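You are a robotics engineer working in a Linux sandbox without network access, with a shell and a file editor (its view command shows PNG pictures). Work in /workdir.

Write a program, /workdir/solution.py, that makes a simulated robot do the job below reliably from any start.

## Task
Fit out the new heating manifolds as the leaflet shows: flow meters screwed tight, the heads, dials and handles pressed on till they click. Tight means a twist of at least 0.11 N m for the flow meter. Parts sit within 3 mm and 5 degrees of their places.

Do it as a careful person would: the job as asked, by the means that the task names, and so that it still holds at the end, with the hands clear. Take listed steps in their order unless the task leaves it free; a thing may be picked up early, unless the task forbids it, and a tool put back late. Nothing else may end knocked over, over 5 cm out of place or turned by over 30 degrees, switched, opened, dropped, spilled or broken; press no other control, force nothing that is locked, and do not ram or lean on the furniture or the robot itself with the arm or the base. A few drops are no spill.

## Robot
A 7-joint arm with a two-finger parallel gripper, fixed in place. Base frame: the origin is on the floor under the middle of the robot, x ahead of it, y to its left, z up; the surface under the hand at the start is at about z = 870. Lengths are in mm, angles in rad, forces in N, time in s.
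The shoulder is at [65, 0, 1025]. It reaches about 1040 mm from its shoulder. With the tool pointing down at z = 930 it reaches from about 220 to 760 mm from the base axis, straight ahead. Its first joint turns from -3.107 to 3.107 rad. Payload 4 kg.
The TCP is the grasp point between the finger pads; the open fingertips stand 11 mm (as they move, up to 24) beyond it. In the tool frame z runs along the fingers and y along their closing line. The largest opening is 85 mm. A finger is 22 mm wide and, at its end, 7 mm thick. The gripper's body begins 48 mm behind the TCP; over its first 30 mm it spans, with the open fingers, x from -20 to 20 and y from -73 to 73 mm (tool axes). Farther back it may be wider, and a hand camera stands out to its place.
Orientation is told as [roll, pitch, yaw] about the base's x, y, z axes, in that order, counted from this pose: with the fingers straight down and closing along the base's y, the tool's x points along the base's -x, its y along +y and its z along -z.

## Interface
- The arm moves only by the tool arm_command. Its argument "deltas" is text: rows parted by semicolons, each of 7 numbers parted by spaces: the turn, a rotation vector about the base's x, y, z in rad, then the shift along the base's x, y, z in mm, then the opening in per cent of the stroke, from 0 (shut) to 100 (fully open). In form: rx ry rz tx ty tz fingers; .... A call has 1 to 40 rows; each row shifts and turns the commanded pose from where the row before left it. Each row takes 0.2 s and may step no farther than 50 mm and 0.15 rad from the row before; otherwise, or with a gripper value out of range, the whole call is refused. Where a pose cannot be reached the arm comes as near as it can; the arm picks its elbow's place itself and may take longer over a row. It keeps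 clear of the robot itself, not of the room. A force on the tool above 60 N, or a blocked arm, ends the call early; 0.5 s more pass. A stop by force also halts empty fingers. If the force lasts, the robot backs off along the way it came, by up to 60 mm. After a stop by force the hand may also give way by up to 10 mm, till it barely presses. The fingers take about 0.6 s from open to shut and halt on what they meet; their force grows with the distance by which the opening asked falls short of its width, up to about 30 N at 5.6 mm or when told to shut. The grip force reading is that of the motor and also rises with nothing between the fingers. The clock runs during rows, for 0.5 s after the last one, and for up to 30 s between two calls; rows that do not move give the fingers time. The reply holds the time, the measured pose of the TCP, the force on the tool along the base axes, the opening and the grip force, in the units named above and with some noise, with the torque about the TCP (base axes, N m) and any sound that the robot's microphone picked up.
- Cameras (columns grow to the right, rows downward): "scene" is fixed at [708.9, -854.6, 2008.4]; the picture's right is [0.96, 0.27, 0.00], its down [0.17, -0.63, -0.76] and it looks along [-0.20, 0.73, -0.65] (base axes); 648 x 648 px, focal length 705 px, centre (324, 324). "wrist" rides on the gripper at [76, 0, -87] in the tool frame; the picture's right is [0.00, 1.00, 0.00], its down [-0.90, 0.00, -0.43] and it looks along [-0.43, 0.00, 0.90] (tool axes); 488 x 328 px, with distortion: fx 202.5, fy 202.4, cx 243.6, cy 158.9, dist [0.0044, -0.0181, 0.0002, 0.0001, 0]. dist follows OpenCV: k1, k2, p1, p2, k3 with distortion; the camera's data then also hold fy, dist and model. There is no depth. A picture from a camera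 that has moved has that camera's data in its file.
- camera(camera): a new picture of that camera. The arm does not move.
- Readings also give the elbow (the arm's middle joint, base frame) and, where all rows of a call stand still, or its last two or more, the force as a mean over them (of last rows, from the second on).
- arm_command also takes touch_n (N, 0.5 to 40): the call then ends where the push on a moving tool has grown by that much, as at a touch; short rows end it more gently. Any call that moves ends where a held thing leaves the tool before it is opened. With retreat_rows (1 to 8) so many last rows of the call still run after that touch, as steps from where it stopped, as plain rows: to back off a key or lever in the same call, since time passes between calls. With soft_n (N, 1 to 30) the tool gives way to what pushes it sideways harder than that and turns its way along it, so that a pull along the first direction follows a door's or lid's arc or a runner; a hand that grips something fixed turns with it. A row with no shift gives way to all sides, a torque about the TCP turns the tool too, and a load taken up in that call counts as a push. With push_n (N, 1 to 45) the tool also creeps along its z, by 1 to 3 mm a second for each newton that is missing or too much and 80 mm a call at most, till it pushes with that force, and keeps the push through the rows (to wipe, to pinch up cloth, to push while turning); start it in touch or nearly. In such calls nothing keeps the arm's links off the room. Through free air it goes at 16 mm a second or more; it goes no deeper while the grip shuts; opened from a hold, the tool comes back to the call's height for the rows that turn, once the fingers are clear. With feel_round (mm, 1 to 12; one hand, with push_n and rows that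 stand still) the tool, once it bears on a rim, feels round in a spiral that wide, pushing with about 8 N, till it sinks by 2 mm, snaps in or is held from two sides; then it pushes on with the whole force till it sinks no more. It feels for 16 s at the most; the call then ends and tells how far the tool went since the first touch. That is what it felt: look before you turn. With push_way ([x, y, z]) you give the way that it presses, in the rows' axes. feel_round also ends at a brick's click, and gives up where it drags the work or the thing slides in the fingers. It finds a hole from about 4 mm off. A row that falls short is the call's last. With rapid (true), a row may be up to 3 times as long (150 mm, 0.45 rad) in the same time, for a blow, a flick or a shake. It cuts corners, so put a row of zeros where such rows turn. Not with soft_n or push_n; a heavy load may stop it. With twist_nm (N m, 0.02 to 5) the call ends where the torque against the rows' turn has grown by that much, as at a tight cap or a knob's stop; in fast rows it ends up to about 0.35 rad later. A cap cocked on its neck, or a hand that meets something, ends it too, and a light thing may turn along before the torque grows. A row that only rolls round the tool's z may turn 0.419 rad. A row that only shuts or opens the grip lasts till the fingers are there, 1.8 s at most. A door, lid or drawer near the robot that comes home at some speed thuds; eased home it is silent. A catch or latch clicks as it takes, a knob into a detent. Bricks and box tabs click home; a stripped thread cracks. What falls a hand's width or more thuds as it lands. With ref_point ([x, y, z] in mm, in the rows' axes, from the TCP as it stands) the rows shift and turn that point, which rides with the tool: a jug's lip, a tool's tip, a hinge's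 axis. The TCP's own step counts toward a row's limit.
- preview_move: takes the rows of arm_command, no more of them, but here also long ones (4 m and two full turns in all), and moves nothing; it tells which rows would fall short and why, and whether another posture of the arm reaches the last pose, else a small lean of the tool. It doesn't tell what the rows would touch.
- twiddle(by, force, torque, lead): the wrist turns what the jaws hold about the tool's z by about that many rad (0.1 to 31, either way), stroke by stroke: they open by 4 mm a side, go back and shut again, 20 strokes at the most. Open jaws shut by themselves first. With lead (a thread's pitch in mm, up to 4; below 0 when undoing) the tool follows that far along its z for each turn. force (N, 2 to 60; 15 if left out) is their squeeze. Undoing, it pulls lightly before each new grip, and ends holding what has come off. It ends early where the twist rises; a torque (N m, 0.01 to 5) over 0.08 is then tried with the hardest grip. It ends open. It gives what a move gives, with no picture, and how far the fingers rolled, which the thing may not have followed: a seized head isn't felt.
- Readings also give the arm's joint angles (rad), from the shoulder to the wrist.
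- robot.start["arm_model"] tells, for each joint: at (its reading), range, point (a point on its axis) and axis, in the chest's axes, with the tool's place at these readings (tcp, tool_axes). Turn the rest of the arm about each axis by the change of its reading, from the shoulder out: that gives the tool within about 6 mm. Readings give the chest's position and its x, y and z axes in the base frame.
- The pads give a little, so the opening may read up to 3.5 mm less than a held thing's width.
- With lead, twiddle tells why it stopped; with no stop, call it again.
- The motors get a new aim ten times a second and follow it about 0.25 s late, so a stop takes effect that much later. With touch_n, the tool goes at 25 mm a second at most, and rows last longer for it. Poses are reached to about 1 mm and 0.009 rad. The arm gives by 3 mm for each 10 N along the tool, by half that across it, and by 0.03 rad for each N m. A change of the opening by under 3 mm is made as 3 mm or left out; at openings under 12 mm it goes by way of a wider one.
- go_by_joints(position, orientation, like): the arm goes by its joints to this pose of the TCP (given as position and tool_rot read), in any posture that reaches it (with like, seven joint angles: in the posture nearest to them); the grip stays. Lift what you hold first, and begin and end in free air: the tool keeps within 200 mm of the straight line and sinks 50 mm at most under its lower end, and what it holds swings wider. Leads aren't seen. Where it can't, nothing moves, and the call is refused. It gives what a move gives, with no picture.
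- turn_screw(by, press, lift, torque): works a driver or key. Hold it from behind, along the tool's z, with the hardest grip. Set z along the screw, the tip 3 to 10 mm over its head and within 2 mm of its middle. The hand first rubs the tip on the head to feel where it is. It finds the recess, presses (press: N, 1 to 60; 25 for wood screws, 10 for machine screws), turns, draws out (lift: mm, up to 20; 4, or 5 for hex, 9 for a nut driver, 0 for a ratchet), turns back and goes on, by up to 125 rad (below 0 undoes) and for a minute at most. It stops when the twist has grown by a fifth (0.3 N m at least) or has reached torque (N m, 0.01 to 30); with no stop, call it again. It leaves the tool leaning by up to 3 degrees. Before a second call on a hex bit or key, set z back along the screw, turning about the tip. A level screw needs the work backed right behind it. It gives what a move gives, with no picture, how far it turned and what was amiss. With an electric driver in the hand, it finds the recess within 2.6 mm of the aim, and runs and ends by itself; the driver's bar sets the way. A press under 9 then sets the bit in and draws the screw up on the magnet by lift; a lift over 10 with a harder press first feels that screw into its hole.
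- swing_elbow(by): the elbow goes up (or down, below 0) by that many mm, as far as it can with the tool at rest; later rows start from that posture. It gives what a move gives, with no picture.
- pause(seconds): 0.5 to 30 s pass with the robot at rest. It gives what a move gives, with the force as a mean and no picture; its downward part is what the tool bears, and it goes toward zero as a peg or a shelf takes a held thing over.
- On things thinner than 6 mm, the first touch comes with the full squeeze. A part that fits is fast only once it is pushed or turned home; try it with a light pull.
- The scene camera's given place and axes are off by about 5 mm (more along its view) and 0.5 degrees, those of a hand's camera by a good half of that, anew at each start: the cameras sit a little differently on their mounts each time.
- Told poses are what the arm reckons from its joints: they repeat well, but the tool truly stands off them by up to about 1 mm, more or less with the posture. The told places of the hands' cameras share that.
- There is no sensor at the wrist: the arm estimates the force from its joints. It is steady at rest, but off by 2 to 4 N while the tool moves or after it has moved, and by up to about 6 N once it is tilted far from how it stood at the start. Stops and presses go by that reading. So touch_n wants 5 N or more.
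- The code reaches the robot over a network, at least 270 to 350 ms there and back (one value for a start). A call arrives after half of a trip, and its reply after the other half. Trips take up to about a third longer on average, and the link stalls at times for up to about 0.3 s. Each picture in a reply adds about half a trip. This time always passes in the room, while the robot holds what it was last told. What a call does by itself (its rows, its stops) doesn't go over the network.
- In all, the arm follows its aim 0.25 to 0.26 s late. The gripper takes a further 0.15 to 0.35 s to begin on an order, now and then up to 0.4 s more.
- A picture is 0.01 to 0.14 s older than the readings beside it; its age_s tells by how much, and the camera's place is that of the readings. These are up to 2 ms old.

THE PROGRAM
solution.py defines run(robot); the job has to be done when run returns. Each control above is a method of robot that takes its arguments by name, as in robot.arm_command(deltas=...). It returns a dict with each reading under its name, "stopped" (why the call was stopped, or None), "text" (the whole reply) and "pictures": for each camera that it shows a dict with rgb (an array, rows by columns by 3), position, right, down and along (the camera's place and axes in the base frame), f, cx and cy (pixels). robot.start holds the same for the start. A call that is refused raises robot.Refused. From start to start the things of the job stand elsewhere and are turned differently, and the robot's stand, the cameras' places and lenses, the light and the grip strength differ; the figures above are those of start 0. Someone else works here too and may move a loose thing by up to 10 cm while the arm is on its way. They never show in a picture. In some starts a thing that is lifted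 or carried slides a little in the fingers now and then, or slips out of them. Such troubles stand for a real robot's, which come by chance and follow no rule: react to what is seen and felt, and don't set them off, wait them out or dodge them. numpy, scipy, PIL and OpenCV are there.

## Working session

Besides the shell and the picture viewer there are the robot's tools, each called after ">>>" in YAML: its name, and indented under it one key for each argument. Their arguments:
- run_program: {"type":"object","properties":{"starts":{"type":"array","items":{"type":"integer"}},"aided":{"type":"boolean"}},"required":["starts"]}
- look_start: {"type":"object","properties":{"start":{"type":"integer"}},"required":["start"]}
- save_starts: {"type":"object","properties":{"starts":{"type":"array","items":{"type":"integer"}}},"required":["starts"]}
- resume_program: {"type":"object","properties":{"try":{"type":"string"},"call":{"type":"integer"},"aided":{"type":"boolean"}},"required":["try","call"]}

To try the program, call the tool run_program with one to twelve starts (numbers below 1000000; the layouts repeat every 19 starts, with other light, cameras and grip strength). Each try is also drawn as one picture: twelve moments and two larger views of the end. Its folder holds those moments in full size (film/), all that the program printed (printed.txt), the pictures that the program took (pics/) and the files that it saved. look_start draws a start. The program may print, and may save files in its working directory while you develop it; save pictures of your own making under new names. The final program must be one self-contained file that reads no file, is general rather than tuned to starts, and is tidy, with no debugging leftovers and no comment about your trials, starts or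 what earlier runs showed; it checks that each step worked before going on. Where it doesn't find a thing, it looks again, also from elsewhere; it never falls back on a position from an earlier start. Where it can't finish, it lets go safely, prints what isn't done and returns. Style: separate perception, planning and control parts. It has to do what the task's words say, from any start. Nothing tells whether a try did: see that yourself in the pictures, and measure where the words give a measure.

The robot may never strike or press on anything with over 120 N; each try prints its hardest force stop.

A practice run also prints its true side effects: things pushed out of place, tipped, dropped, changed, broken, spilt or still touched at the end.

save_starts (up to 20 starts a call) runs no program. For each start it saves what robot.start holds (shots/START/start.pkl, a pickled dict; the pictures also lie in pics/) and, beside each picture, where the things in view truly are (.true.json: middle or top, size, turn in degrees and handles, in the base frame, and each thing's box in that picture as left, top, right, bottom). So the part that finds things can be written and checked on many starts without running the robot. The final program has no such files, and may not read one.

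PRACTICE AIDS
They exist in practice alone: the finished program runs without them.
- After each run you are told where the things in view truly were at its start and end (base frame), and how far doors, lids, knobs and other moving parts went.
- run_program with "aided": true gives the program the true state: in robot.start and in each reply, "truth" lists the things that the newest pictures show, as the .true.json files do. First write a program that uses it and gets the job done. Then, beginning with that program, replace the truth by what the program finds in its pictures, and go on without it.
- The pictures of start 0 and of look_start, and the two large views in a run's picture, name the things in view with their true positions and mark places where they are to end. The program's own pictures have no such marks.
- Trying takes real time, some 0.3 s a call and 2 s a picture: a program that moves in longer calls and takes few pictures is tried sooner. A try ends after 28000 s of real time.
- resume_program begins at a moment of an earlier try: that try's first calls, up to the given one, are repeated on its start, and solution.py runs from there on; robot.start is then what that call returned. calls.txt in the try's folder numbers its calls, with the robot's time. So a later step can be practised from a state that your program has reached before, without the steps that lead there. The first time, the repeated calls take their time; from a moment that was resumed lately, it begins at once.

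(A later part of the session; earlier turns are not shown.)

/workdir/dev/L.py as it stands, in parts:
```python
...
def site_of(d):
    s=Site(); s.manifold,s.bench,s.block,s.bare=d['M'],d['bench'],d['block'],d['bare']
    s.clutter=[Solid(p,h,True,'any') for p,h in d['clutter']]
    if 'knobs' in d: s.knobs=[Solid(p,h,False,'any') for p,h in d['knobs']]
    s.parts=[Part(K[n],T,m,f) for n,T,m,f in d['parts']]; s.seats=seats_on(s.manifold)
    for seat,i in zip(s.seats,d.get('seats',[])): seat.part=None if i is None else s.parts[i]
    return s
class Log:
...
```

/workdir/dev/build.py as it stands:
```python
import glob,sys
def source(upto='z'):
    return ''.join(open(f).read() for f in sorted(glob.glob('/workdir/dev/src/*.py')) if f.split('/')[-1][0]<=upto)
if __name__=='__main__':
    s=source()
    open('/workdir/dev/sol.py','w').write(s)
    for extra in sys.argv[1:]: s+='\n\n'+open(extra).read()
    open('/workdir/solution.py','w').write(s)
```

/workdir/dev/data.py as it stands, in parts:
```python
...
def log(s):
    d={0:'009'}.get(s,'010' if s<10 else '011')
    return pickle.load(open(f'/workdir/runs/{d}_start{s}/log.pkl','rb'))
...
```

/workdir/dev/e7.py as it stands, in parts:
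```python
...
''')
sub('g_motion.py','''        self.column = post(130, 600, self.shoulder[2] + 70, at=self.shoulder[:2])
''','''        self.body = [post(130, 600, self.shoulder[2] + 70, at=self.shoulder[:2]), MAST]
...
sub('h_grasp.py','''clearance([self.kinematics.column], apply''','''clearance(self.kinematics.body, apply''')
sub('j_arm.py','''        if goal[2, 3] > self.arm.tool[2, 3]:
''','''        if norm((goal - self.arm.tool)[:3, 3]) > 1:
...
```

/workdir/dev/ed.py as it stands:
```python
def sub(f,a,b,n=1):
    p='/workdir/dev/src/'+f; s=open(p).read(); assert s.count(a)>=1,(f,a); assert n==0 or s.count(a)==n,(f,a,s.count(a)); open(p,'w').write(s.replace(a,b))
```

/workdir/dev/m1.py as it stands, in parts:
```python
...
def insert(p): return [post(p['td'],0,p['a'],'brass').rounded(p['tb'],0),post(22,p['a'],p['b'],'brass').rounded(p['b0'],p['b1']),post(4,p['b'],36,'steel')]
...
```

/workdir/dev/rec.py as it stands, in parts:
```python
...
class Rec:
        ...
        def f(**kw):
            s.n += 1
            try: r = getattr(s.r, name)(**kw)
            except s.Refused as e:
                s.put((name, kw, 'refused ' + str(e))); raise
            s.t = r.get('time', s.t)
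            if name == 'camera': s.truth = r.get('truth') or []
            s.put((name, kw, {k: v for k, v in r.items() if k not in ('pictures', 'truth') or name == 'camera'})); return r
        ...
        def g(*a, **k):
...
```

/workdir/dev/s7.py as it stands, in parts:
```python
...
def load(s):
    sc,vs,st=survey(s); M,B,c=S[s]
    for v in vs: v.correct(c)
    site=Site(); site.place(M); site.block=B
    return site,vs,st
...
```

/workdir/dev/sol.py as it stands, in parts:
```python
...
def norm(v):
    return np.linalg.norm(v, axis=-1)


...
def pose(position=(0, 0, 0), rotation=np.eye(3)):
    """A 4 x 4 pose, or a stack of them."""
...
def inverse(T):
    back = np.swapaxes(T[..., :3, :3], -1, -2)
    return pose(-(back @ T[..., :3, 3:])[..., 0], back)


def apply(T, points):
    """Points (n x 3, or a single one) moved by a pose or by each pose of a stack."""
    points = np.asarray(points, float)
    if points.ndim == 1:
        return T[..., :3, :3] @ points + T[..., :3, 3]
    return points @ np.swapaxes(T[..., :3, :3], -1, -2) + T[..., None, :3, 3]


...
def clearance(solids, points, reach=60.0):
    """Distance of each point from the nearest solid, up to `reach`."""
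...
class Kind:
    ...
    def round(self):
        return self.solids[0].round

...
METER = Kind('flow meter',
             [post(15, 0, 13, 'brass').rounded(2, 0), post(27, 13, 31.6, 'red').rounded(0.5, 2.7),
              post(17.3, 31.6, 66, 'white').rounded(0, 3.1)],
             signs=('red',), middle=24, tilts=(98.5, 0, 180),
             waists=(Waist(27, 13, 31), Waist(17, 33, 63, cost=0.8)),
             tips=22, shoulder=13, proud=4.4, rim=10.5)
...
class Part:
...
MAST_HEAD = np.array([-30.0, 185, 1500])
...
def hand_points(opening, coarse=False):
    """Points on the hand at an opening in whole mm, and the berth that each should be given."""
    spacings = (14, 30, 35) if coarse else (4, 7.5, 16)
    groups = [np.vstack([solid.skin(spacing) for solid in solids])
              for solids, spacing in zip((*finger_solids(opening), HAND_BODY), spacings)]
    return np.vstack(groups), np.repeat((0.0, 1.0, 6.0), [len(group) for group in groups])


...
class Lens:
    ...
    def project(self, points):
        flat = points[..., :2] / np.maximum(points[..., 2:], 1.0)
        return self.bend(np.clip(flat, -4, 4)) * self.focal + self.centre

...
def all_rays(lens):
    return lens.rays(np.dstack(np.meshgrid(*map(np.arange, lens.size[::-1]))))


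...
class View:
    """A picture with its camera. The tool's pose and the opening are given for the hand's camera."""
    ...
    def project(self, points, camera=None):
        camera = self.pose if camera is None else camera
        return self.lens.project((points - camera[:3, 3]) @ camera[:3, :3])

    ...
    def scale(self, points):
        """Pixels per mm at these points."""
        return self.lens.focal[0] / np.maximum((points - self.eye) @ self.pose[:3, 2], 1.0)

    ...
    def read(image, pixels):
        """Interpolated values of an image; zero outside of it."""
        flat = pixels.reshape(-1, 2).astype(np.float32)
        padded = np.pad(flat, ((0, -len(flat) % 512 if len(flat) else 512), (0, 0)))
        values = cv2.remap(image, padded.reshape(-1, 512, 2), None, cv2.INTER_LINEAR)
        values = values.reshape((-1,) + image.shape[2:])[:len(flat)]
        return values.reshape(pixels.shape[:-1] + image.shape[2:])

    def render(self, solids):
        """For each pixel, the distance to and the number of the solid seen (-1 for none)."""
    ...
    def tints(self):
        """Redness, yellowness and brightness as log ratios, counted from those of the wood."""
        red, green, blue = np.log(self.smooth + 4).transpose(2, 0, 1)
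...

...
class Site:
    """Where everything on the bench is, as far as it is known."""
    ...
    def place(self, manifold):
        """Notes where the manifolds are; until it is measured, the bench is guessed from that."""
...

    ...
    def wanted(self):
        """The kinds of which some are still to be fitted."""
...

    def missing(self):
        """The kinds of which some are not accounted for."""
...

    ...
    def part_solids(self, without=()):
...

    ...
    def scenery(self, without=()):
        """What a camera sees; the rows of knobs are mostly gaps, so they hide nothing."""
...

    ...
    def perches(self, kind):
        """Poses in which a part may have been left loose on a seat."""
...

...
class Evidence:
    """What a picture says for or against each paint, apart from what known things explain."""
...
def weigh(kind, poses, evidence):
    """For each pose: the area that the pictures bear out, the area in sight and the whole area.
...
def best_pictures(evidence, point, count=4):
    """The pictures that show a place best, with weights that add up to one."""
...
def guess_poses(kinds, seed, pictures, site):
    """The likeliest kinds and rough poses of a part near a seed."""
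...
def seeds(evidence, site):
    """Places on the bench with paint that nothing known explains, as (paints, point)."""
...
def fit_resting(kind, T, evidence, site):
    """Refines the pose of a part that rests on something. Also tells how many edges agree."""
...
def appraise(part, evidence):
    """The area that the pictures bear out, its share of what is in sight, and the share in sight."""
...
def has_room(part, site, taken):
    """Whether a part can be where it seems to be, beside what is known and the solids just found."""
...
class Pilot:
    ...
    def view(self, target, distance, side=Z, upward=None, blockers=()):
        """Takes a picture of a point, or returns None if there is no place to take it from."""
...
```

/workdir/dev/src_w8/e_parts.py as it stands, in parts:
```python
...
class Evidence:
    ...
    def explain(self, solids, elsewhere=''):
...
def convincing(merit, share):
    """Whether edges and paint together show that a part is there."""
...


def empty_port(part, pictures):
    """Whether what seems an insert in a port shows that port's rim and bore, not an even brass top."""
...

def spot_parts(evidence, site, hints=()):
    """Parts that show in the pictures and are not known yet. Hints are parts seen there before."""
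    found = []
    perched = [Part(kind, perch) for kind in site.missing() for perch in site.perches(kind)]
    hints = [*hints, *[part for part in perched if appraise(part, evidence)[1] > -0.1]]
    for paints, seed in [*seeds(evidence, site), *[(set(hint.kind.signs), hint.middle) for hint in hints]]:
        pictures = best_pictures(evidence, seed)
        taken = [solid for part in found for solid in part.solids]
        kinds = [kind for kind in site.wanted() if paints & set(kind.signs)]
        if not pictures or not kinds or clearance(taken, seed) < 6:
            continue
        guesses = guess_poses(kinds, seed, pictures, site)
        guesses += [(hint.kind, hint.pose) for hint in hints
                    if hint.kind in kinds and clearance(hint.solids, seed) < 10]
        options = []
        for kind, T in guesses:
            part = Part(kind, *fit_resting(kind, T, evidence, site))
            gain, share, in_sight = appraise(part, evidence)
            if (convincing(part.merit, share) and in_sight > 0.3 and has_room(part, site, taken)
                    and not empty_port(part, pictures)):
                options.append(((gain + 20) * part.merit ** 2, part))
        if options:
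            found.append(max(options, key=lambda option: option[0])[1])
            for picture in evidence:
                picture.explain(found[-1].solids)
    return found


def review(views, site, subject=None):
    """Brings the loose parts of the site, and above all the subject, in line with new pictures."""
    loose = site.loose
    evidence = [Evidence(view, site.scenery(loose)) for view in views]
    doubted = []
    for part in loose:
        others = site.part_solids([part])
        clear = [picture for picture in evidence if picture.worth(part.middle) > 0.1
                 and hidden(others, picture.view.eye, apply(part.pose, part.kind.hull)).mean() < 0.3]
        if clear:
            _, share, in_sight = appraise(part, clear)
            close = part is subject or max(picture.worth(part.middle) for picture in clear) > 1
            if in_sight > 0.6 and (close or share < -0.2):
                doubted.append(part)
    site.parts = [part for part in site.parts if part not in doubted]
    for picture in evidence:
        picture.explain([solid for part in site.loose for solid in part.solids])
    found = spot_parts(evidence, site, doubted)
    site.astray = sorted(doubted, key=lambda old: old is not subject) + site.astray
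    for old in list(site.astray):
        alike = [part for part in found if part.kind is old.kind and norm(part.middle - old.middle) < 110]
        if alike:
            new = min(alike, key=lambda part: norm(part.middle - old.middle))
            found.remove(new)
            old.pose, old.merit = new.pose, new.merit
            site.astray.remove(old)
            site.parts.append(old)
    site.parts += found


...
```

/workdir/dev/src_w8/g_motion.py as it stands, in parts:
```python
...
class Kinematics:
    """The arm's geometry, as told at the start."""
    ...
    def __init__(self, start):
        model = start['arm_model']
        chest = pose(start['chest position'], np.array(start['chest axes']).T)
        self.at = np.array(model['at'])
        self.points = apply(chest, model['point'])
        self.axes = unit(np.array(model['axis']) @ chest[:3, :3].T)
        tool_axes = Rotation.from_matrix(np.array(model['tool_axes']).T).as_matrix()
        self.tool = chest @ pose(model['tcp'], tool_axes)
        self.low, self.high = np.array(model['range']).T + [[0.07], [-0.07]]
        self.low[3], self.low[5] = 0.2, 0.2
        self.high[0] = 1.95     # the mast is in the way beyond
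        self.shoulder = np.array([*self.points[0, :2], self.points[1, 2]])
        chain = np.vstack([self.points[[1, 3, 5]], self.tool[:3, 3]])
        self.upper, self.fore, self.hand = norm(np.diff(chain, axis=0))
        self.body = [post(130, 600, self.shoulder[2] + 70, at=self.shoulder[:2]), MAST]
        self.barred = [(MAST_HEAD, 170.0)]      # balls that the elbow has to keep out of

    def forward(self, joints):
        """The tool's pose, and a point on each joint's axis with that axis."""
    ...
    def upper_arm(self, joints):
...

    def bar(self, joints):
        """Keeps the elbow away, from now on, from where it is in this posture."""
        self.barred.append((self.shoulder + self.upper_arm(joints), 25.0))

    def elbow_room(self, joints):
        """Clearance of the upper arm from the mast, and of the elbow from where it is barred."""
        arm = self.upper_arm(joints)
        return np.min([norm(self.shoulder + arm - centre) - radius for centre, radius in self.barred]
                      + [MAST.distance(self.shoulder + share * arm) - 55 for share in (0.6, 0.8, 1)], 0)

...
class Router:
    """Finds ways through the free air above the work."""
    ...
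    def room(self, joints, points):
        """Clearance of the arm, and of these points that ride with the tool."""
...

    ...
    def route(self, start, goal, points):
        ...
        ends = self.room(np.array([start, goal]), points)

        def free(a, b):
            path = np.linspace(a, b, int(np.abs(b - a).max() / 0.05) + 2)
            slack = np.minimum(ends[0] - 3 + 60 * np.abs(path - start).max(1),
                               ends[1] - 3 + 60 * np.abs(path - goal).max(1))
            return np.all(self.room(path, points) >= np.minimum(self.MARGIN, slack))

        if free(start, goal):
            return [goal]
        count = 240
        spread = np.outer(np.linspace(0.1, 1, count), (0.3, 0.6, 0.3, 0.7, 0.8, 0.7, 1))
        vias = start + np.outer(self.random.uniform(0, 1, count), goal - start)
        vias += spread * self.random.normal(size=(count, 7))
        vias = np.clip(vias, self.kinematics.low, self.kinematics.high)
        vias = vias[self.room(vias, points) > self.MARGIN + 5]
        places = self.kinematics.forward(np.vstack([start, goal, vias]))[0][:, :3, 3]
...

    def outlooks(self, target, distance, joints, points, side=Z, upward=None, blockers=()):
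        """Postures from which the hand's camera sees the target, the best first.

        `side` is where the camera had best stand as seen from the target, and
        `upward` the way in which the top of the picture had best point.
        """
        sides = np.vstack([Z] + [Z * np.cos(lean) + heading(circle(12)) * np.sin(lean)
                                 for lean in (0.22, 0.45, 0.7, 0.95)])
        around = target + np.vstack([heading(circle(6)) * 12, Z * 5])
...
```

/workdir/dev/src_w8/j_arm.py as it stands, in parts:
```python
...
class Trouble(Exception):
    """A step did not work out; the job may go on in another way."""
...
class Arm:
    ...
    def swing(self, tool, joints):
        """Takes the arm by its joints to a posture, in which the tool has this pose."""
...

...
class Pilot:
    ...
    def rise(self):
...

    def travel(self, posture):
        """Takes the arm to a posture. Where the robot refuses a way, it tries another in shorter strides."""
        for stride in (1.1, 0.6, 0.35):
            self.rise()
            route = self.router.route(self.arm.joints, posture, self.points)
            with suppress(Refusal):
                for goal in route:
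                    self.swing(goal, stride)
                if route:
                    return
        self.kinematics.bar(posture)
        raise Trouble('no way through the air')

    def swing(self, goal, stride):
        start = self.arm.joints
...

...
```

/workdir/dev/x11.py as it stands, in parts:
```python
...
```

```bash
cd /workdir/dev && export OMP_NUM_THREADS=1 && cat > /tmp/e.py <<'E'
import sys; sys.path.insert(0,'/workdir/dev')
from ed import sub
s=open('/workdir/dev/src/g_motion.py').read()
a=s.index('        if free(start, goal):'); b=s.index('    def outlooks')
s=s[:a]+'''        def grow(tree, via, choices):
            for branch in tree[:1] + sorted(tree[1:], key=lambda branch: norm(branch[-1] - via))[:choices]:
                if free(branch[-1], via):
                    tree.append(branch + [via])
                    return tree[-1]
            return None

        if free(start, goal):
            return [goal]
        heads, tails = [[start]], [[goal]]
        for choices, spread in ((0, 1), (3, 1), (3, 2), (3, 2), (3, 3)):
            for via in self.vias(start, goal, spread, points):
                head, tail = grow(heads, via, choices), grow(tails, via, choices)
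                if head and tail:
                    return head[1:] + tail[-2::-1]
        return []

    def vias(self, start, goal, spread, points, count=240):
        """Free postures drawn from round the straight way, the least roundabout first."""
        spreads = np.outer(np.linspace(0.1, spread, count), (0.3, 0.6, 0.3, 0.7, 0.8, 0.7, 1))
        vias = start + np.outer(self.random.uniform(0, 1, count), goal - start)
        vias += spreads * self.random.normal(size=(count, 7))
        vias = np.clip(vias, self.kinematics.low, self.kinematics.high)
        vias = vias[self.room(vias, points) > self.MARGIN + 5]
        places = self.kinematics.forward(np.vstack([start, goal, vias]))[0][:, :3, 3]
        cost = norm(vias - start) + norm(vias - goal)
        cost += (norm(places[2:] - places[0]) + norm(places[2:] - places[1])) / 150
        cost += np.maximum(-apply(inverse(self.site.bench), places[2:])[:, 0], 0) / 30
        return vias[np.argsort(cost)[:60]]

'''+s[b:]
open('/workdir/dev/src/g_motion.py','w').write(s)
sub('g_motion.py','''        self.barred = [(MAST_HEAD, 170.0)]      # balls that the elbow has to keep out of
''','''        self.barred = []        # places of the elbow that the robot has lately refused
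''')
sub('g_motion.py','''        """Keeps the elbow away, from now on, from where it is in this posture."""
        self.barred.append((self.shoulder + self.upper_arm(joints), 25.0))
''','''        """Keeps the elbow away, for a while, from where it is in this posture."""
        self.barred = self.barred[-2:] + [self.upper_arm(joints)]
''')
sub('g_motion.py','''        return np.min([norm(self.shoulder + arm - centre) - radius for centre, radius in self.barred]
''','''        return np.min([norm(arm - barred) - 25 for barred in self.barred]
                      + [norm(self.shoulder + arm - MAST_HEAD) - 170]
''')
sub('j_arm.py','''        for stride in (1.1, 0.6, 0.35):
            self.rise()
            route = self.router.route(self.arm.joints, posture, self.points)
            with suppress(Refusal):
                for goal in route:
                    self.swing(goal, stride)
                if route:
                    return
        self.kinematics.bar(posture)
        raise Trouble('no way through the air')
''','''        for stride in (1.1, 0.6, 0.35):
            self.rise()
            route = self.router.route(self.arm.joints, posture, self.points)
            if not route:
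                raise Trouble('no way through the air')
            with suppress(Refusal):
                for goal in route:
                    self.swing(goal, stride)
                return
        self.kinematics.bar(posture)
        raise Trouble('every way through the air was refused')
''')
E
python /tmp/e.py && python build.py rec.py && cat > a4.py <<'E'
from L import *
sites=pickle.load(open('sites.pkl','rb'))
starts=[]
for d in sorted(glob.glob('/workdir/shots/1??')): starts.append((int(d.split('/')[-1]),pickle.load(open(d+'/start.pkl','rb'))))
starts.append((69,pickle.load(open('/workdir/runs/022_start69/log.pkl','rb'))[2]))
for s,st in starts:
    site=Site(); site.place(sites[s%19][0]); kin=Kinematics(st); ro=Router(kin,site); q=np.array(st['joint angles']); pts=hand_points(85,True)[0]
    M=site.manifold; g=next(ro.outlooks(apply(M,(0,-100,40)),300,q,pts,Z,M[:3,0])); t=time.time(); rs=[ro.route(q,g,pts) for _ in range(3)]
    print(s,q.round(1).tolist(),ro.room(q,pts).round(),[len(r) for r in rs],'%.1fs'%(time.time()-t),[round(float(np.abs(np.diff([q]+r,axis=0)).max(1).sum()),1) for r in rs if r])
E
python a4.py
```

```text
100 [0.6, 0.1, -0.1, 1.3, 0.0, 1.8, 2.4] 30.0 [1, 1, 1] 0.0s [2.7, 2.7, 2.7]
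101 [2.1, -0.4, 1.3, 1.4, 0.4, 1.9, 2.5] 30.0 [1, 1, 1] 0.0s [3.1, 3.1, 3.1]
102 [-0.6, 0.4, -1.2, 1.4, 0.4, 1.6, 2.6] 30.0 [1, 1, 1] 0.0s [2.6, 2.6, 2.6]
103 [-0.4, 0.1, 0.5, 1.3, -0.0, 1.8, -2.2] 30.0 [1, 1, 1] 0.0s [2.3, 2.3, 2.3]
104 [-0.5, 0.2, 0.4, 1.4, -0.1, 1.6, -2.2] 30.0 [1, 1, 1] 0.0s [2.2, 2.2, 2.2]
105 [0.8, 0.2, -0.0, 1.4, 0.0, 1.5, 2.3] 30.0 [1, 1, 1] 0.0s [2.8, 2.8, 2.8]
106 [-0.1, 0.0, 0.4, 1.3, -0.0, 1.8, -2.7] 30.0 [1, 1, 1] 0.0s [2.3, 2.3, 2.3]
107 [0.9, 0.1, 0.0, 1.6, 0.0, 1.5, 2.2] 30.0 [1, 1, 1] 0.0s [2.5, 2.5, 2.5]
108 [0.8, 0.1, 0.0, 1.3, -0.0, 1.8, 2.3] 30.0 [1, 1, 1] 0.0s [2.0, 2.0, 2.0]
109 [0.0, 0.3, -0.6, 1.4, 0.2, 1.6, 2.5] 30.0 [1, 1, 1] 0.0s [2.9, 2.9, 2.9]
110 [0.8, 0.6, 1.7, 1.4, -0.6, 1.8, -2.3] 30.0 [1, 1, 1] 0.0s [2.5, 2.5, 2.5]
111 [0.8, 0.1, 0.0, 1.3, 0.0, 1.8, 2.3] 30.0 [1, 1, 1] 0.0s [2.4, 2.4, 2.4]
112 [2.1, -0.3, 1.3, 1.5, 0.3, 1.7, 2.4] 30.0 [1, 1, 1] 0.0s [2.6, 2.6, 2.6]
113 [2.0, -0.5, 1.2, 1.6, 0.5, 1.7, 2.4] 30.0 [1, 1, 1] 0.0s [2.1, 2.1, 2.1]
114 [0.0, 0.3, -0.5, 1.1, 0.1, 1.8, 2.6] 30.0 [1, 1, 1] 0.0s [2.4, 2.4, 2.4]
115 [0.9, 0.1, -0.0, 1.3, 0.0, 1.8, 2.3] 30.0 [1, 1, 1] 0.0s [1.8, 1.8, 1.8]
116 [0.3, 0.0, -0.2, 1.4, 0.0, 1.7, 2.6] 30.0 [1, 1, 1] 0.0s [2.6, 2.6, 2.6]
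117 [0.8, 0.2, 0.3, 1.2, -0.1, 1.7, 2.6] 30.0 [1, 1, 1] 0.0s [2.7, 2.7, 2.7]
118 [-0.4, 0.2, 0.3, 1.2, -0.1, 1.7, -2.4] 30.0 [1, 1, 1] 0.0s [2.6, 2.6, 2.6]
119 [1.0, 0.1, 0.0, 1.4, -0.0, 1.7, 2.2] 30.0 [1, 1, 1] 0.0s [2.5, 2.5, 2.5]
69 [-1.8, -0.5, -1.2, 1.5, -0.5, 1.8, -2.6] 23.0 [3, 3, 3] 1.3s [4.7, 2.9, 3.1]
```

```bash
cd /workdir/dev && export OMP_NUM_THREADS=1 && cat > a5.py <<'E'
from L import *
L=Log('22_57'); s=L.site(84); Mi=inverse(s.manifold)
for p in ((238,302,895),(190,396,883),(226,505,883),(332,425,883)): print(apply(Mi,p).round())
for p in s.parts: print(p.kind.name,apply(Mi,p.middle).round(),round(np.degrees(p.tilt)),round(p.merit,2))
E
python a5.py; N=8 python x11.py 22_57 "0,84" "(141,46,14)" 50; cat t6.py mk_setups.py t7.py
```

```text
[-2. 22. 25.]
[ 31. 122.  13.]
[133. 174.  13.]
[152.  42.  13.]
valve head [ 163. -326.   20.] 90 0.93
valve head [ 206. -153.   20.] 90 0.82
valve head [ 150. -448.   20.] 90 0.8
valve head [  54. -476.   20.] 90 0.82
blue dial [100. 316.  24.] 0 0.81
red dial [ 41. 386.  24.] 0 0.93
blue handle [ 220. -528.    8.] 90 0.95
red handle [  -6. -642.    8.] 90 0.92
flow meter [ 39. 125.  14.] 90 0.89
red handle [141.  46.  12.] 180 0.37
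flow meter [134. 165.  15.] 99 0.94
valve insert [-43. 361.  12.] 79 0.63
valve insert [161. 109.  20.] 0 0.86
valve insert [-42. 392.  20.] 0 0.75
flow meter [ 0. 13. 27.] 99 0.93
valve insert [-31. 124.  20.] 0 0.85
6
from L import *
import s7
from multiprocessing import Pool
def one(f):
    s,r,pics,c=pickle.load(open(f,'rb')); site=site_of(r); site.parts=[]
    vs=[View(*p,c) for p in pics]; review(vs,site)
    M0=s7.S[s][0]; A=M0@inverse(site.manifold)
    for p in site.parts: p.pose=A@p.pose
    return f[7:-4]+' '+s7.compare(s,site.parts)
if __name__=='__main__':
    with Pool(2) as P:
        for x in P.imap(one,sorted(glob.glob('setups/*.pkl'))): print(x,flush=True)
from L import *
import gc
os.makedirs('setups',exist_ok=True)
for d in sorted(glob.glob('/workdir/runs/01[4-9]_*')+glob.glob('/workdir/runs/0[2-9]*_*')):
    t=d.split('/')[-1].replace('_start','_')
    if not os.path.exists(d+'/log.pkl') or os.path.exists(f'setups/{t}.pkl'): continue
    L=Log(t)
    if not L.sites or L.sites[0][1]['tag']!='setup': continue
    nn,kw,r=L.sites[0]
    pickle.dump((int(t.split('_')[1])%19,r,[L.pics[n] for n in L.pics if n<=nn],L.correction),open(f'setups/{t}.pkl','wb'))
    del L; gc.collect()
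from L import *
s,r,pics,c=pickle.load(open(f'setups/{sys.argv[1]}.pkl','rb')); site=site_of(r); site.parts=[]
vs=[View(*p,c) for p in pics]; at=apply(site.manifold,eval(sys.argv[2])); Mi=inverse(site.manifold)
ev=[Evidence(v,site.scenery()) for v in vs]; ims=[]
for paints,seed in seeds(ev,site):
    if norm((seed-at)[:2])>35: continue
    P=best_pictures(ev,seed); print(paints,apply(Mi,seed).round(),[(round(w,2),ev.index(p)) for w,p in P])
    kinds=[k for k in site.wanted() if paints&set(k.signs)]
    for kind,T in guess_poses(kinds,seed,P,site):
        p=Part(kind,*fit_resting(kind,T,ev,site)); a=appraise(p,ev)
        print('  ',kind.name,apply(Mi,p.middle).round(),round(np.degrees(p.tilt)),round(p.merit,2),np.round(a,2),has_room(p,site,[]))
        ims.append([overlay(x.view,p.solids,p.middle,50,3) for w,x in (P*4)[:4]])
if ims: cv2.imwrite('/workdir/dev/a.png',np.vstack([np.hstack(x) for x in ims[:4]]))
```

View /workdir/dev/a.png

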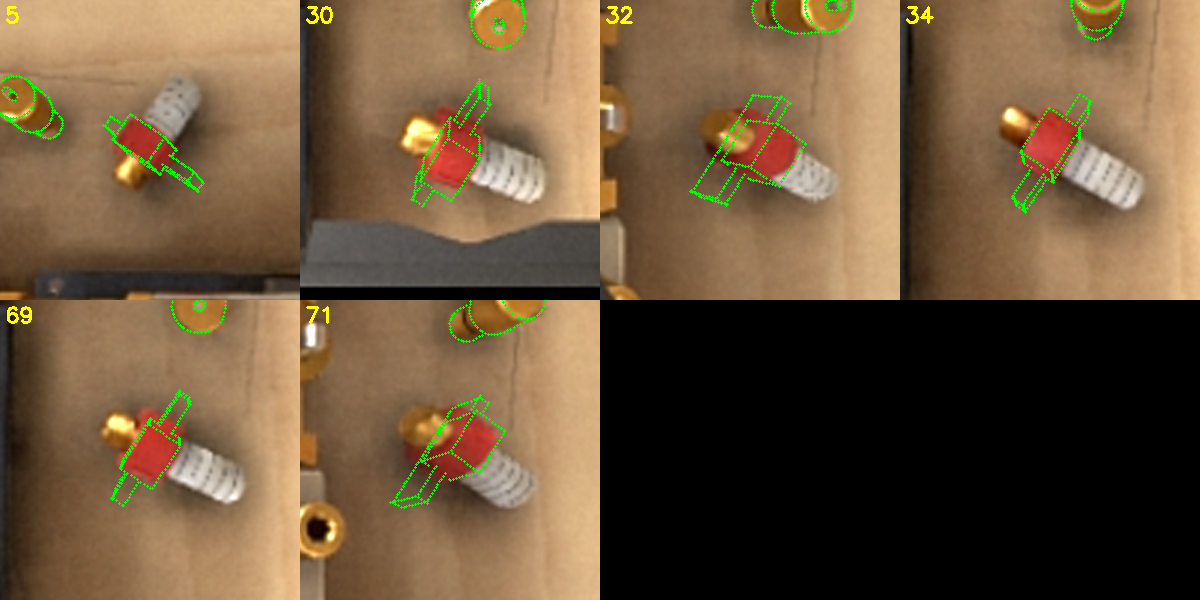

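```bash
cd /workdir/dev && export OMP_NUM_THREADS=1 && python mk_setups.py && cat > a6.py <<'E'
from L import *
import sol
s,r,pics,c=pickle.load(open(f'setups/022_57.pkl','rb')); site=site_of(r); site.parts=[]
vs=[View(*p,c) for p in pics[:17]]; at=apply(site.manifold,(141,46,14)); Mi=inverse(site.manifold)
ev=[Evidence(v,site.scenery()) for v in vs]
for paints,seed in seeds(ev,site):
    if norm((seed-at)[:2])>45: continue
    P=best_pictures(ev,seed); print(paints,apply(Mi,seed).round(),[(round(w,2),ev.index(p)) for w,p in P])
    for kinds in ([k for k in site.wanted() if paints&set(k.signs)],[METER]):
      for kind,T in guess_poses(kinds,seed,P,site):
        p=Part(kind,*fit_resting(kind,T,ev,site)); a=appraise(p,ev)
        print('  ',kind.name,weigh(kind,T[None],P)[:,0].round(),apply(Mi,p.middle).round(),round(np.degrees(p.tilt)),round(p.merit,2),np.round(a,2),has_room(p,site,[]))
      print()
v=P[0][1]; px=v.view.project(at).astype(int); w=np.s_[px[1]-45:px[1]+45,px[0]-45:px[0]+45]
ims=[v.view.rgb[w][...,::-1]]+[np.dstack([np.uint8((x[w].astype(float)+1)*127)]*3) for x in v.votes]
cv2.imwrite('a.png',cv2.resize(np.hstack(ims),None,fx=3,fy=3))
E
python a6.py
```

```text
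Traceback (most recent call last):
  File "/workdir/dev/a6.py", line 3, in <module>
    s,r,pics,c=pickle.load(open(f'setups/022_57.pkl','rb')); site=site_of(r); site.parts=[]
                           ~~~~^^^^^^^^^^^^^^^^^^^^^^^^^^^
FileNotFoundError: [Errno 2] No such file or directory: 'setups/022_57.pkl'
```

View /workdir/dev/a.png

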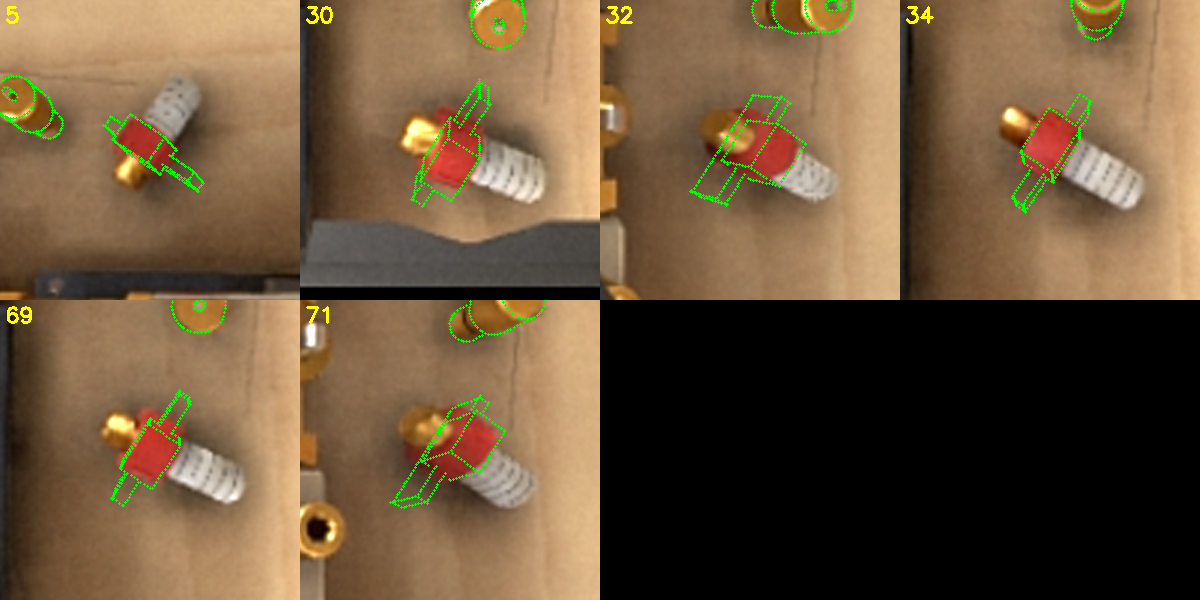

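```bash
cd /workdir/dev && export OMP_NUM_THREADS=1 && sed -i "s/L.sites\[0\]\[1\]\['tag'\]!='setup'/L.sites[0][1]['tag'] not in('setup','search','inspect')/" mk_setups.py && python mk_setups.py && python a6.py
```

```text
{'red', 'white'} [162.  37.  20.] [(np.float64(0.37), 10), (np.float64(0.27), 9), (np.float64(0.22), 0), (np.float64(0.14), 8)]
   red handle [126. 814. 831.] [141.  46.  12.] 180 0.37 [112.01   0.13   0.97] True

   flow meter [ 893. 1272. 1292.] [143.  47.  15.] 99 0.9 [9.2097e+02 6.9000e-01 9.7000e-01] True

{'brass', 'red', 'white'} [142.  45.  20.] [(np.float64(0.33), 10), (np.float64(0.26), 9), (np.float64(0.21), 8), (np.float64(0.2), 0)]
   flow meter [ 948. 1272. 1301.] [143.  47.  15.] 99 0.89 [9.2315e+02 6.9000e-01 9.7000e-01] True

   flow meter [ 948. 1272. 1301.] [143.  47.  15.] 99 0.89 [9.2315e+02 6.9000e-01 9.7000e-01] True
```

View /workdir/dev/a.png

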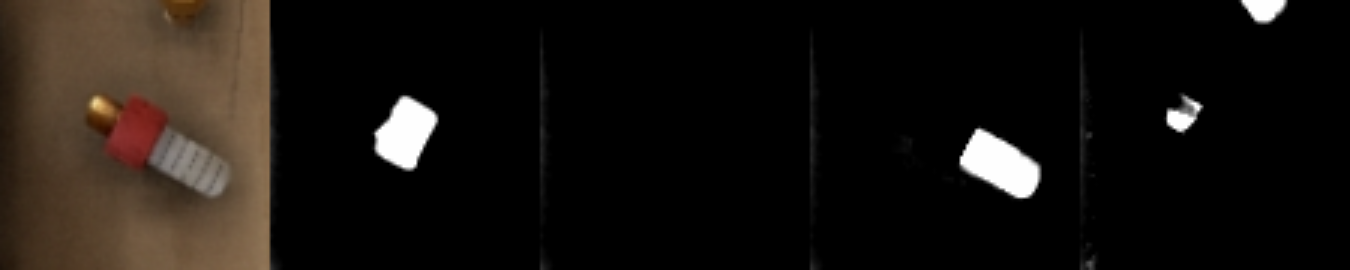

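```bash
cd /workdir/dev && export OMP_NUM_THREADS=1 && cat > /tmp/e.py <<'E'
import sys; sys.path.insert(0,'/workdir/dev')
from ed import sub
s=open('/workdir/dev/src/e_parts.py').read()
a=s.index('def spot_parts'); b=s.index('def review')
s=s[:a]+'''def identify(paints, seed, evidence, site, hints, taken):
    """The part that best explains the paint at a seed, or None."""
    pictures = best_pictures(evidence, seed)
    kinds = [kind for kind in site.wanted() if paints & set(kind.signs)]
    if not pictures or not kinds or clearance(taken, seed) < 6:
        return None
    guesses = guess_poses(kinds, seed, pictures, site)
    guesses += [(hint.kind, hint.pose) for hint in hints
                if hint.kind in kinds and clearance(hint.solids, seed) < 10]
    options = {None: 0}
    for kind, T in guesses:
        part = Part(kind, *fit_resting(kind, T, evidence, site))
        gain, share, in_sight = appraise(part, evidence)
        if (convincing(part.merit, share) and in_sight > 0.3 and has_room(part, site, taken)
                and not empty_port(part, pictures)):
            options[part] = max(gain + 20, 1) * part.merit ** 2
    return max(options, key=options.get)


def spot_parts(evidence, site, hints=()):
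    """Parts that show in the pictures and are not known yet. Hints are parts seen there before.

    A poor fit waits till the good ones have explained what they can.
    """
    found = []
    perched = [Part(kind, perch) for kind in site.missing() for perch in site.perches(kind)]
    hints = [*hints, *[part for part in perched if appraise(part, evidence)[1] > -0.1]]
    queue = [*seeds(evidence, site), *[(set(hint.kind.signs), hint.middle) for hint in hints]]
    for least_merit in (0.6, 0):
        queue, leads = [], queue
        for lead in leads:
            part = identify(*lead, evidence, site, hints, [solid for part in found for solid in part.solids])
            if part and part.merit < least_merit:
                queue.append(lead)
            elif part:
                found.append(part)
                for picture in evidence:
                    picture.explain(part.solids)
    return found


'''+s[b:]
open('/workdir/dev/src/e_parts.py','w').write(s)
E
python /tmp/e.py && python build.py rec.py && grep -n "insert" ../runs/021_start38/trace.txt | cut -c1-200 | head -90
```

```text
22:178 438s plan insert[161,108,20] t0 m0.92  c1.1 w22/38 sl0 lean0 -> fit0 [42, -83] 0.9s
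25:197 479s   ROUND valve insert  insert[-43,362,11] t79 m0.74; insert[-42,392,20] t0 m0.81; insert[-31,124,20] t0 m0.91; insert[92,18,20] t0 m0.56
26:199 482s plan insert[-31,124,20] t0 m0.88  c2.6 w22/38 sl0 lean0 -> fit0 [42, -83] 1.2s
29:221 530s   ROUND valve insert  insert[-43,362,11] t79 m0.74; insert[-42,392,20] t0 m0.81; insert[92,18,20] t0 m0.56; insert[78,30,24] t79 m0.63
30:227 541s plan insert[-41,391,20] t0 m0.86  c1.8 w22/38 sl0 lean0 -> fit0 [42, -83] 0.8s
34:247 578s plan insert[91,17,20] t0 m0.41  c1.2 w22/38 sl0 lean0 -> fit0 [42, -133] 0.4s
36:256 593s   TROUBLE in advance Trouble the valve insert could not be lifted at [91, 17, 87] ['take']
37:263 604s   ROUND valve insert  insert[-44,362,12] t79 m0.74; insert[91,17,20] t0 m0.41; insert[221,189,20] t0 m0.54
38:269 615s   TROUBLE in advance Trouble the valve insert is not where it was at [126, 208, 131] []
39:282 641s   ROUND valve insert  insert[-44,362,12] t79 m0.74; insert[92,19,13] t4 m0.51; insert[84,206,12] t79 m0.37
40:287 650s   TROUBLE in advance Trouble the valve insert is not where it was at [108, 5, 132] []
41:289 654s plan insert[-44,361,12] t79 m0.79  c8.9 w22/38 sl60 lean19 -> hole0 [-29, 227] 0.6s
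44:312 705s plan insert[-29,228,30] t0 m0.73  c2.0 w22/38 sl0 lean0 -> fit0 [42, -133] 0.4s
48:341 769s   TROUBLE in advance Trouble the valve insert is not where it was at [80, 202, 132] []
49:348 783s   TROUBLE in advance Trouble the valve insert is not where it was at [-86, 152, 131] []
50:355 797s   TROUBLE in advance Trouble the valve insert is not where it was at [147, 224, 136] []
51:367 822s   ROUND valve insert  insert[91,20,12] t79 m0.52; insert[-103,165,12] t79 m0.55
52:373 835s   TROUBLE in advance Trouble the valve insert is not where it was at [-156, 201, 107] []
53:385 857s   ROUND valve insert LOST insert[91,20,12] t79 m0.52
54:389 864s plan insert[90,20,12] t79 m0.48  c16.5 w36/52 sl90 lean15 -> flat79 [165, 39] 0.3s
56:400 886s   TROUBLE in advance Trouble the valve insert could not be lifted at [108, 31, 65] ['take']
57:405 895s   ROUND valve insert  insert[90,20,12] t79 m0.48; insert[221,188,20] t0 m0.43
58:410 904s plan insert[221,190,20] t0 m0.42  c3.9 w22/38 sl30 lean30 -> fit0 [42, -183] 0.9s
59:416 916s   TROUBLE in advance Trouble the valve insert is not where it was at [200, 208, 83] ['take', 'reach_for']
60:423 929s   ROUND valve insert  insert[90,20,12] t79 m0.48; insert[221,193,20] t0 m0.37
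61:428 939s   TROUBLE in advance Trouble the valve insert is not where it was at [126, 212, 130] []
62:433 948s   ROUND valve insert  insert[96,21,12] t79 m0.80; insert[222,193,20] t0 m0.38
63:438 954s plan insert[222,193,22] t5 m0.49  c3.1 w22/38 sl15 lean14 -> fit0 [42, -183] 1.1s
64:447 978s   TROUBLE in advance Trouble the valve insert is not where it was at [203, 196, 88] ['take', 'reach_for']
65:453 993s   ROUND valve insert  insert[96,21,12] t79 m0.80; insert[220,191,20] t0 m0.47; insert[75,156,37] t79 m0.86
66:459 1006s   TROUBLE in advance Trouble the valve insert is not where it was at [87, 131, 120] []
67:470 1027s   ROUND valve insert LOST insert[96,21,12] t79 m0.80
68:474 1033s plan insert[95,21,12] t79 m0.80  NONE 0.2s
70:489 1065s plan insert[111,25,12] t79 m0.79  c9.2 w22/31 sl60 lean19 -> hole0 [63, 227] 0.5s
73:513 1110s plan insert[63,228,30] t0 m0.94  c1.6 w22/38 sl0 lean0 -> fit0 [42, -183] 0.4s
77:568 1227s SEARCH valve insert 
78:578 1248s SEARCH valve insert insert[218,185,12] t79 m0.71
79:583 1260s   TROUBLE in advance Trouble the valve insert is not where it was at [143, 183, 139] []
80:588 1270s   ROUND valve insert  insert[223,189,20] t0 m0.51
81:593 1281s   TROUBLE in advance Trouble the valve insert is not where it was at [128, 208, 131] []
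82:601 1296s   ROUND valve insert  insert[84,210,12] t79 m0.36
83:607 1309s   TROUBLE in advance Trouble the valve insert is not where it was at [91, 248, 121] []
84:613 1321s   TROUBLE in advance Trouble the valve insert is not where it was at [-156, 204, 107] []
85:625 1342s   ROUND valve insert LOST 
86:663 1417s SEARCH valve insert 
357:1900 4520s   TROUBLE in advance Trouble the valve insert is not where it was at [96, 263, 129] []
358:1907 4534s   TROUBLE in advance Trouble the valve insert is not where it was at [-179, 148, 96] []
359:1916 4556s   TROUBLE in advance Trouble the valve insert is not where it was at [145, 227, 136] []
360:1921 4566s   ROUND valve insert  insert[222,199,20] t0 m0.38
361:1925 4572s   TROUBLE in advance Trouble the valve insert is not where it was at [151, 233, 145] []
362:1929 4580s   ROUND valve insert  insert[221,193,20] t0 m0.38
363:1934 4585s plan insert[221,192,20] t0 m0.42  c4.1 w22/38 sl30 lean30 -> fit0 [42, -233] 0.8s
364:1942 4605s   TROUBLE in advance Trouble the valve insert is not where it was at [195, 198, 83] ['take', 'reach_for']
365:1948 4618s   ROUND valve insert  insert[221,192,20] t0 m0.42
366:1953 4626s   TROUBLE in advance Trouble the valve insert is not where it was at [131, 166, 134] []
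367:1958 4635s   ROUND valve insert  insert[223,190,20] t0 m0.51
368:1965 4648s   TROUBLE in advance Trouble the valve insert is not where it was at [127, 208, 131] []
369:1971 4658s   ROUND valve insert  insert[228,202,12] t79 m0.36
370:1977 4668s   TROUBLE in advance Trouble the valve insert is not where it was at [157, 236, 136] []
371:1990 4692s   ROUND valve insert LOST 
372:2026 4766s SEARCH valve insert 
373:2073 4864s SEARCH valve insert 
374:2107 4931s SEARCH valve insert 
386:2121 4965s END cpu 443 ['valve insert', 'valve head']
```

```bash
cd /workdir/dev && export OMP_NUM_THREADS=1 && cat > b1.py <<'E'
from L import *
import gc
# brass samples: pictures for a contact sheet and stats
def sheet(items):
    rows=[]
    for t,n,p in items:
        L=LL.setdefault(t,None) or Log(t); LL.clear(); LL[t]=L
        s=L.site(n); at=apply(s.manifold,p)
        ms=[m for m in L.pics if n-14<m<=n]; vs=[L.view(m) for m in ms]
        v=max(vs,key=lambda v:v.scale(at)*v.read(v.open_sight,v.project(at)[None])[0]); px=v.project(at); h=35
        c=lambda im: cv2.resize(cv2.getRectSubPix(np.float32(im),(2*h,2*h),tuple(map(float,px))),None,fx=2.5,fy=2.5)
        r,y,l=v.tints(); g=lambda x:np.dstack([c(x)]*3)
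        rows.append(np.vstack([c(v.rgb[...,::-1]),g(v.paints[...,3]*255),g(y*250+60),g(r*400+100),g(l*90+200)]))
    cv2.imwrite('a.png',np.uint8(np.clip(np.hstack(rows),0,255)))
LL={}
if __name__=='__main__':
    sheet([('21_38',247,(96,21,12)),('21_38',282,(84,206,12)),('21_38',367,(-103,165,12)),('21_38',438,(221,190,10)),('21_38',453,(75,156,37)),('21_38',289,(-44,361,12)),('21_38',178,(161,108,20)),('21_38',578,(218,185,12))])
E
python b1.py
```

```text
(no output)
```

View /workdir/dev/a.png

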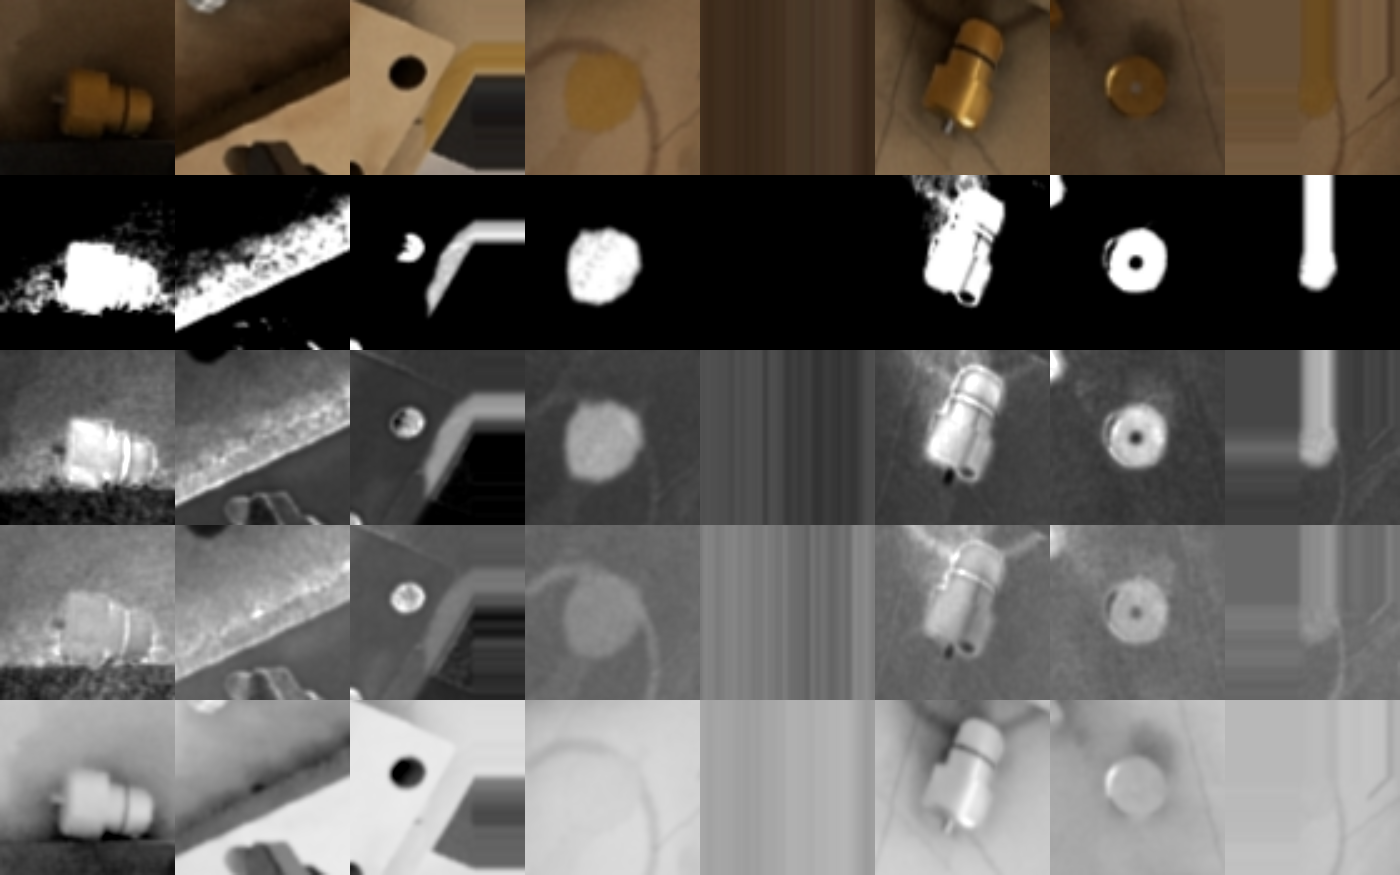

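```bash
cd /workdir/dev && export OMP_NUM_THREADS=1 && cat > b2.py <<'E'
from L import *
from multiprocessing import Pool
def one(f):
    s,r,pics,c=pickle.load(open(f,'rb')); site=site_of(r); P=[];N=[]
    good=[p for p in site.parts if p.merit>0.6]
    for p in pics:
        v=View(*p,c); t=v.tints(); sol=site.scenery(); d,n=v.render(sol)
        ins=[i for i,x in enumerate(sol) if x.colour=='brass' and i>=len(sol)-len(site.part_solids())]
        wood=[i for i,x in enumerate(sol) if x.colour=='wood']
        ok=(v.open_sight>0)&(d<330)
        a=cv2.erode(np.uint8(np.isin(n,ins)&ok),np.ones((3,3)))>0; b=cv2.erode(np.uint8(np.isin(n,wood)&ok),np.ones((7,7)))>0
        pts=v.eye+(all_rays(v.lens)@v.pose[:3,:3].T)*np.minimum(d,999)[...,None]; q=apply(inverse(site.bench),pts.reshape(-1,3)).reshape(pts.shape)
        b&=(q[...,0]>8)&(np.abs(q[...,1])<480)
        P.append(t[:,a].T); N.append(t[:,b].T[::3])
    return f[7:-4],np.vstack(P),np.vstack(N)
if __name__=='__main__':
    with Pool(2) as Q: R=Q.map(one,sorted(glob.glob('setups/*.pkl')))
    pickle.dump(R,open('brass.pkl','wb'))
E
python b2.py; cat > b3.py <<'E'
import pickle,numpy as np,cv2
R=pickle.load(open('brass.pkl','rb')); ims=[]
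for name,P,N in R:
    h=lambda A:np.log1p(np.histogram2d(-A[:,1],A[:,2],bins=(50,70),range=((-1.2,0.3),(-2.5,1)))[0])
    im=np.dstack([h(N)*25,h(P)*45,h(N)*25]); im=cv2.resize(np.uint8(np.clip(im,0,255)),None,fx=3,fy=3,interpolation=0)
    for y in (0.3,0.6): im[int((1.2-y)/1.5*150)]=90
    for x in (-1,0): im[:,int((x+2.5)/3.5*210)]=90
    cv2.putText(im,name,(2,12),0,0.45,(255,255,255)); ims.append(im)
while len(ims)%7: ims.append(ims[0]*0)
cv2.imwrite('a.png',np.vstack([np.hstack(ims[i:i+7]) for i in range(0,len(ims),7)]))
E
python b3.py
```

```text
(no output)
```

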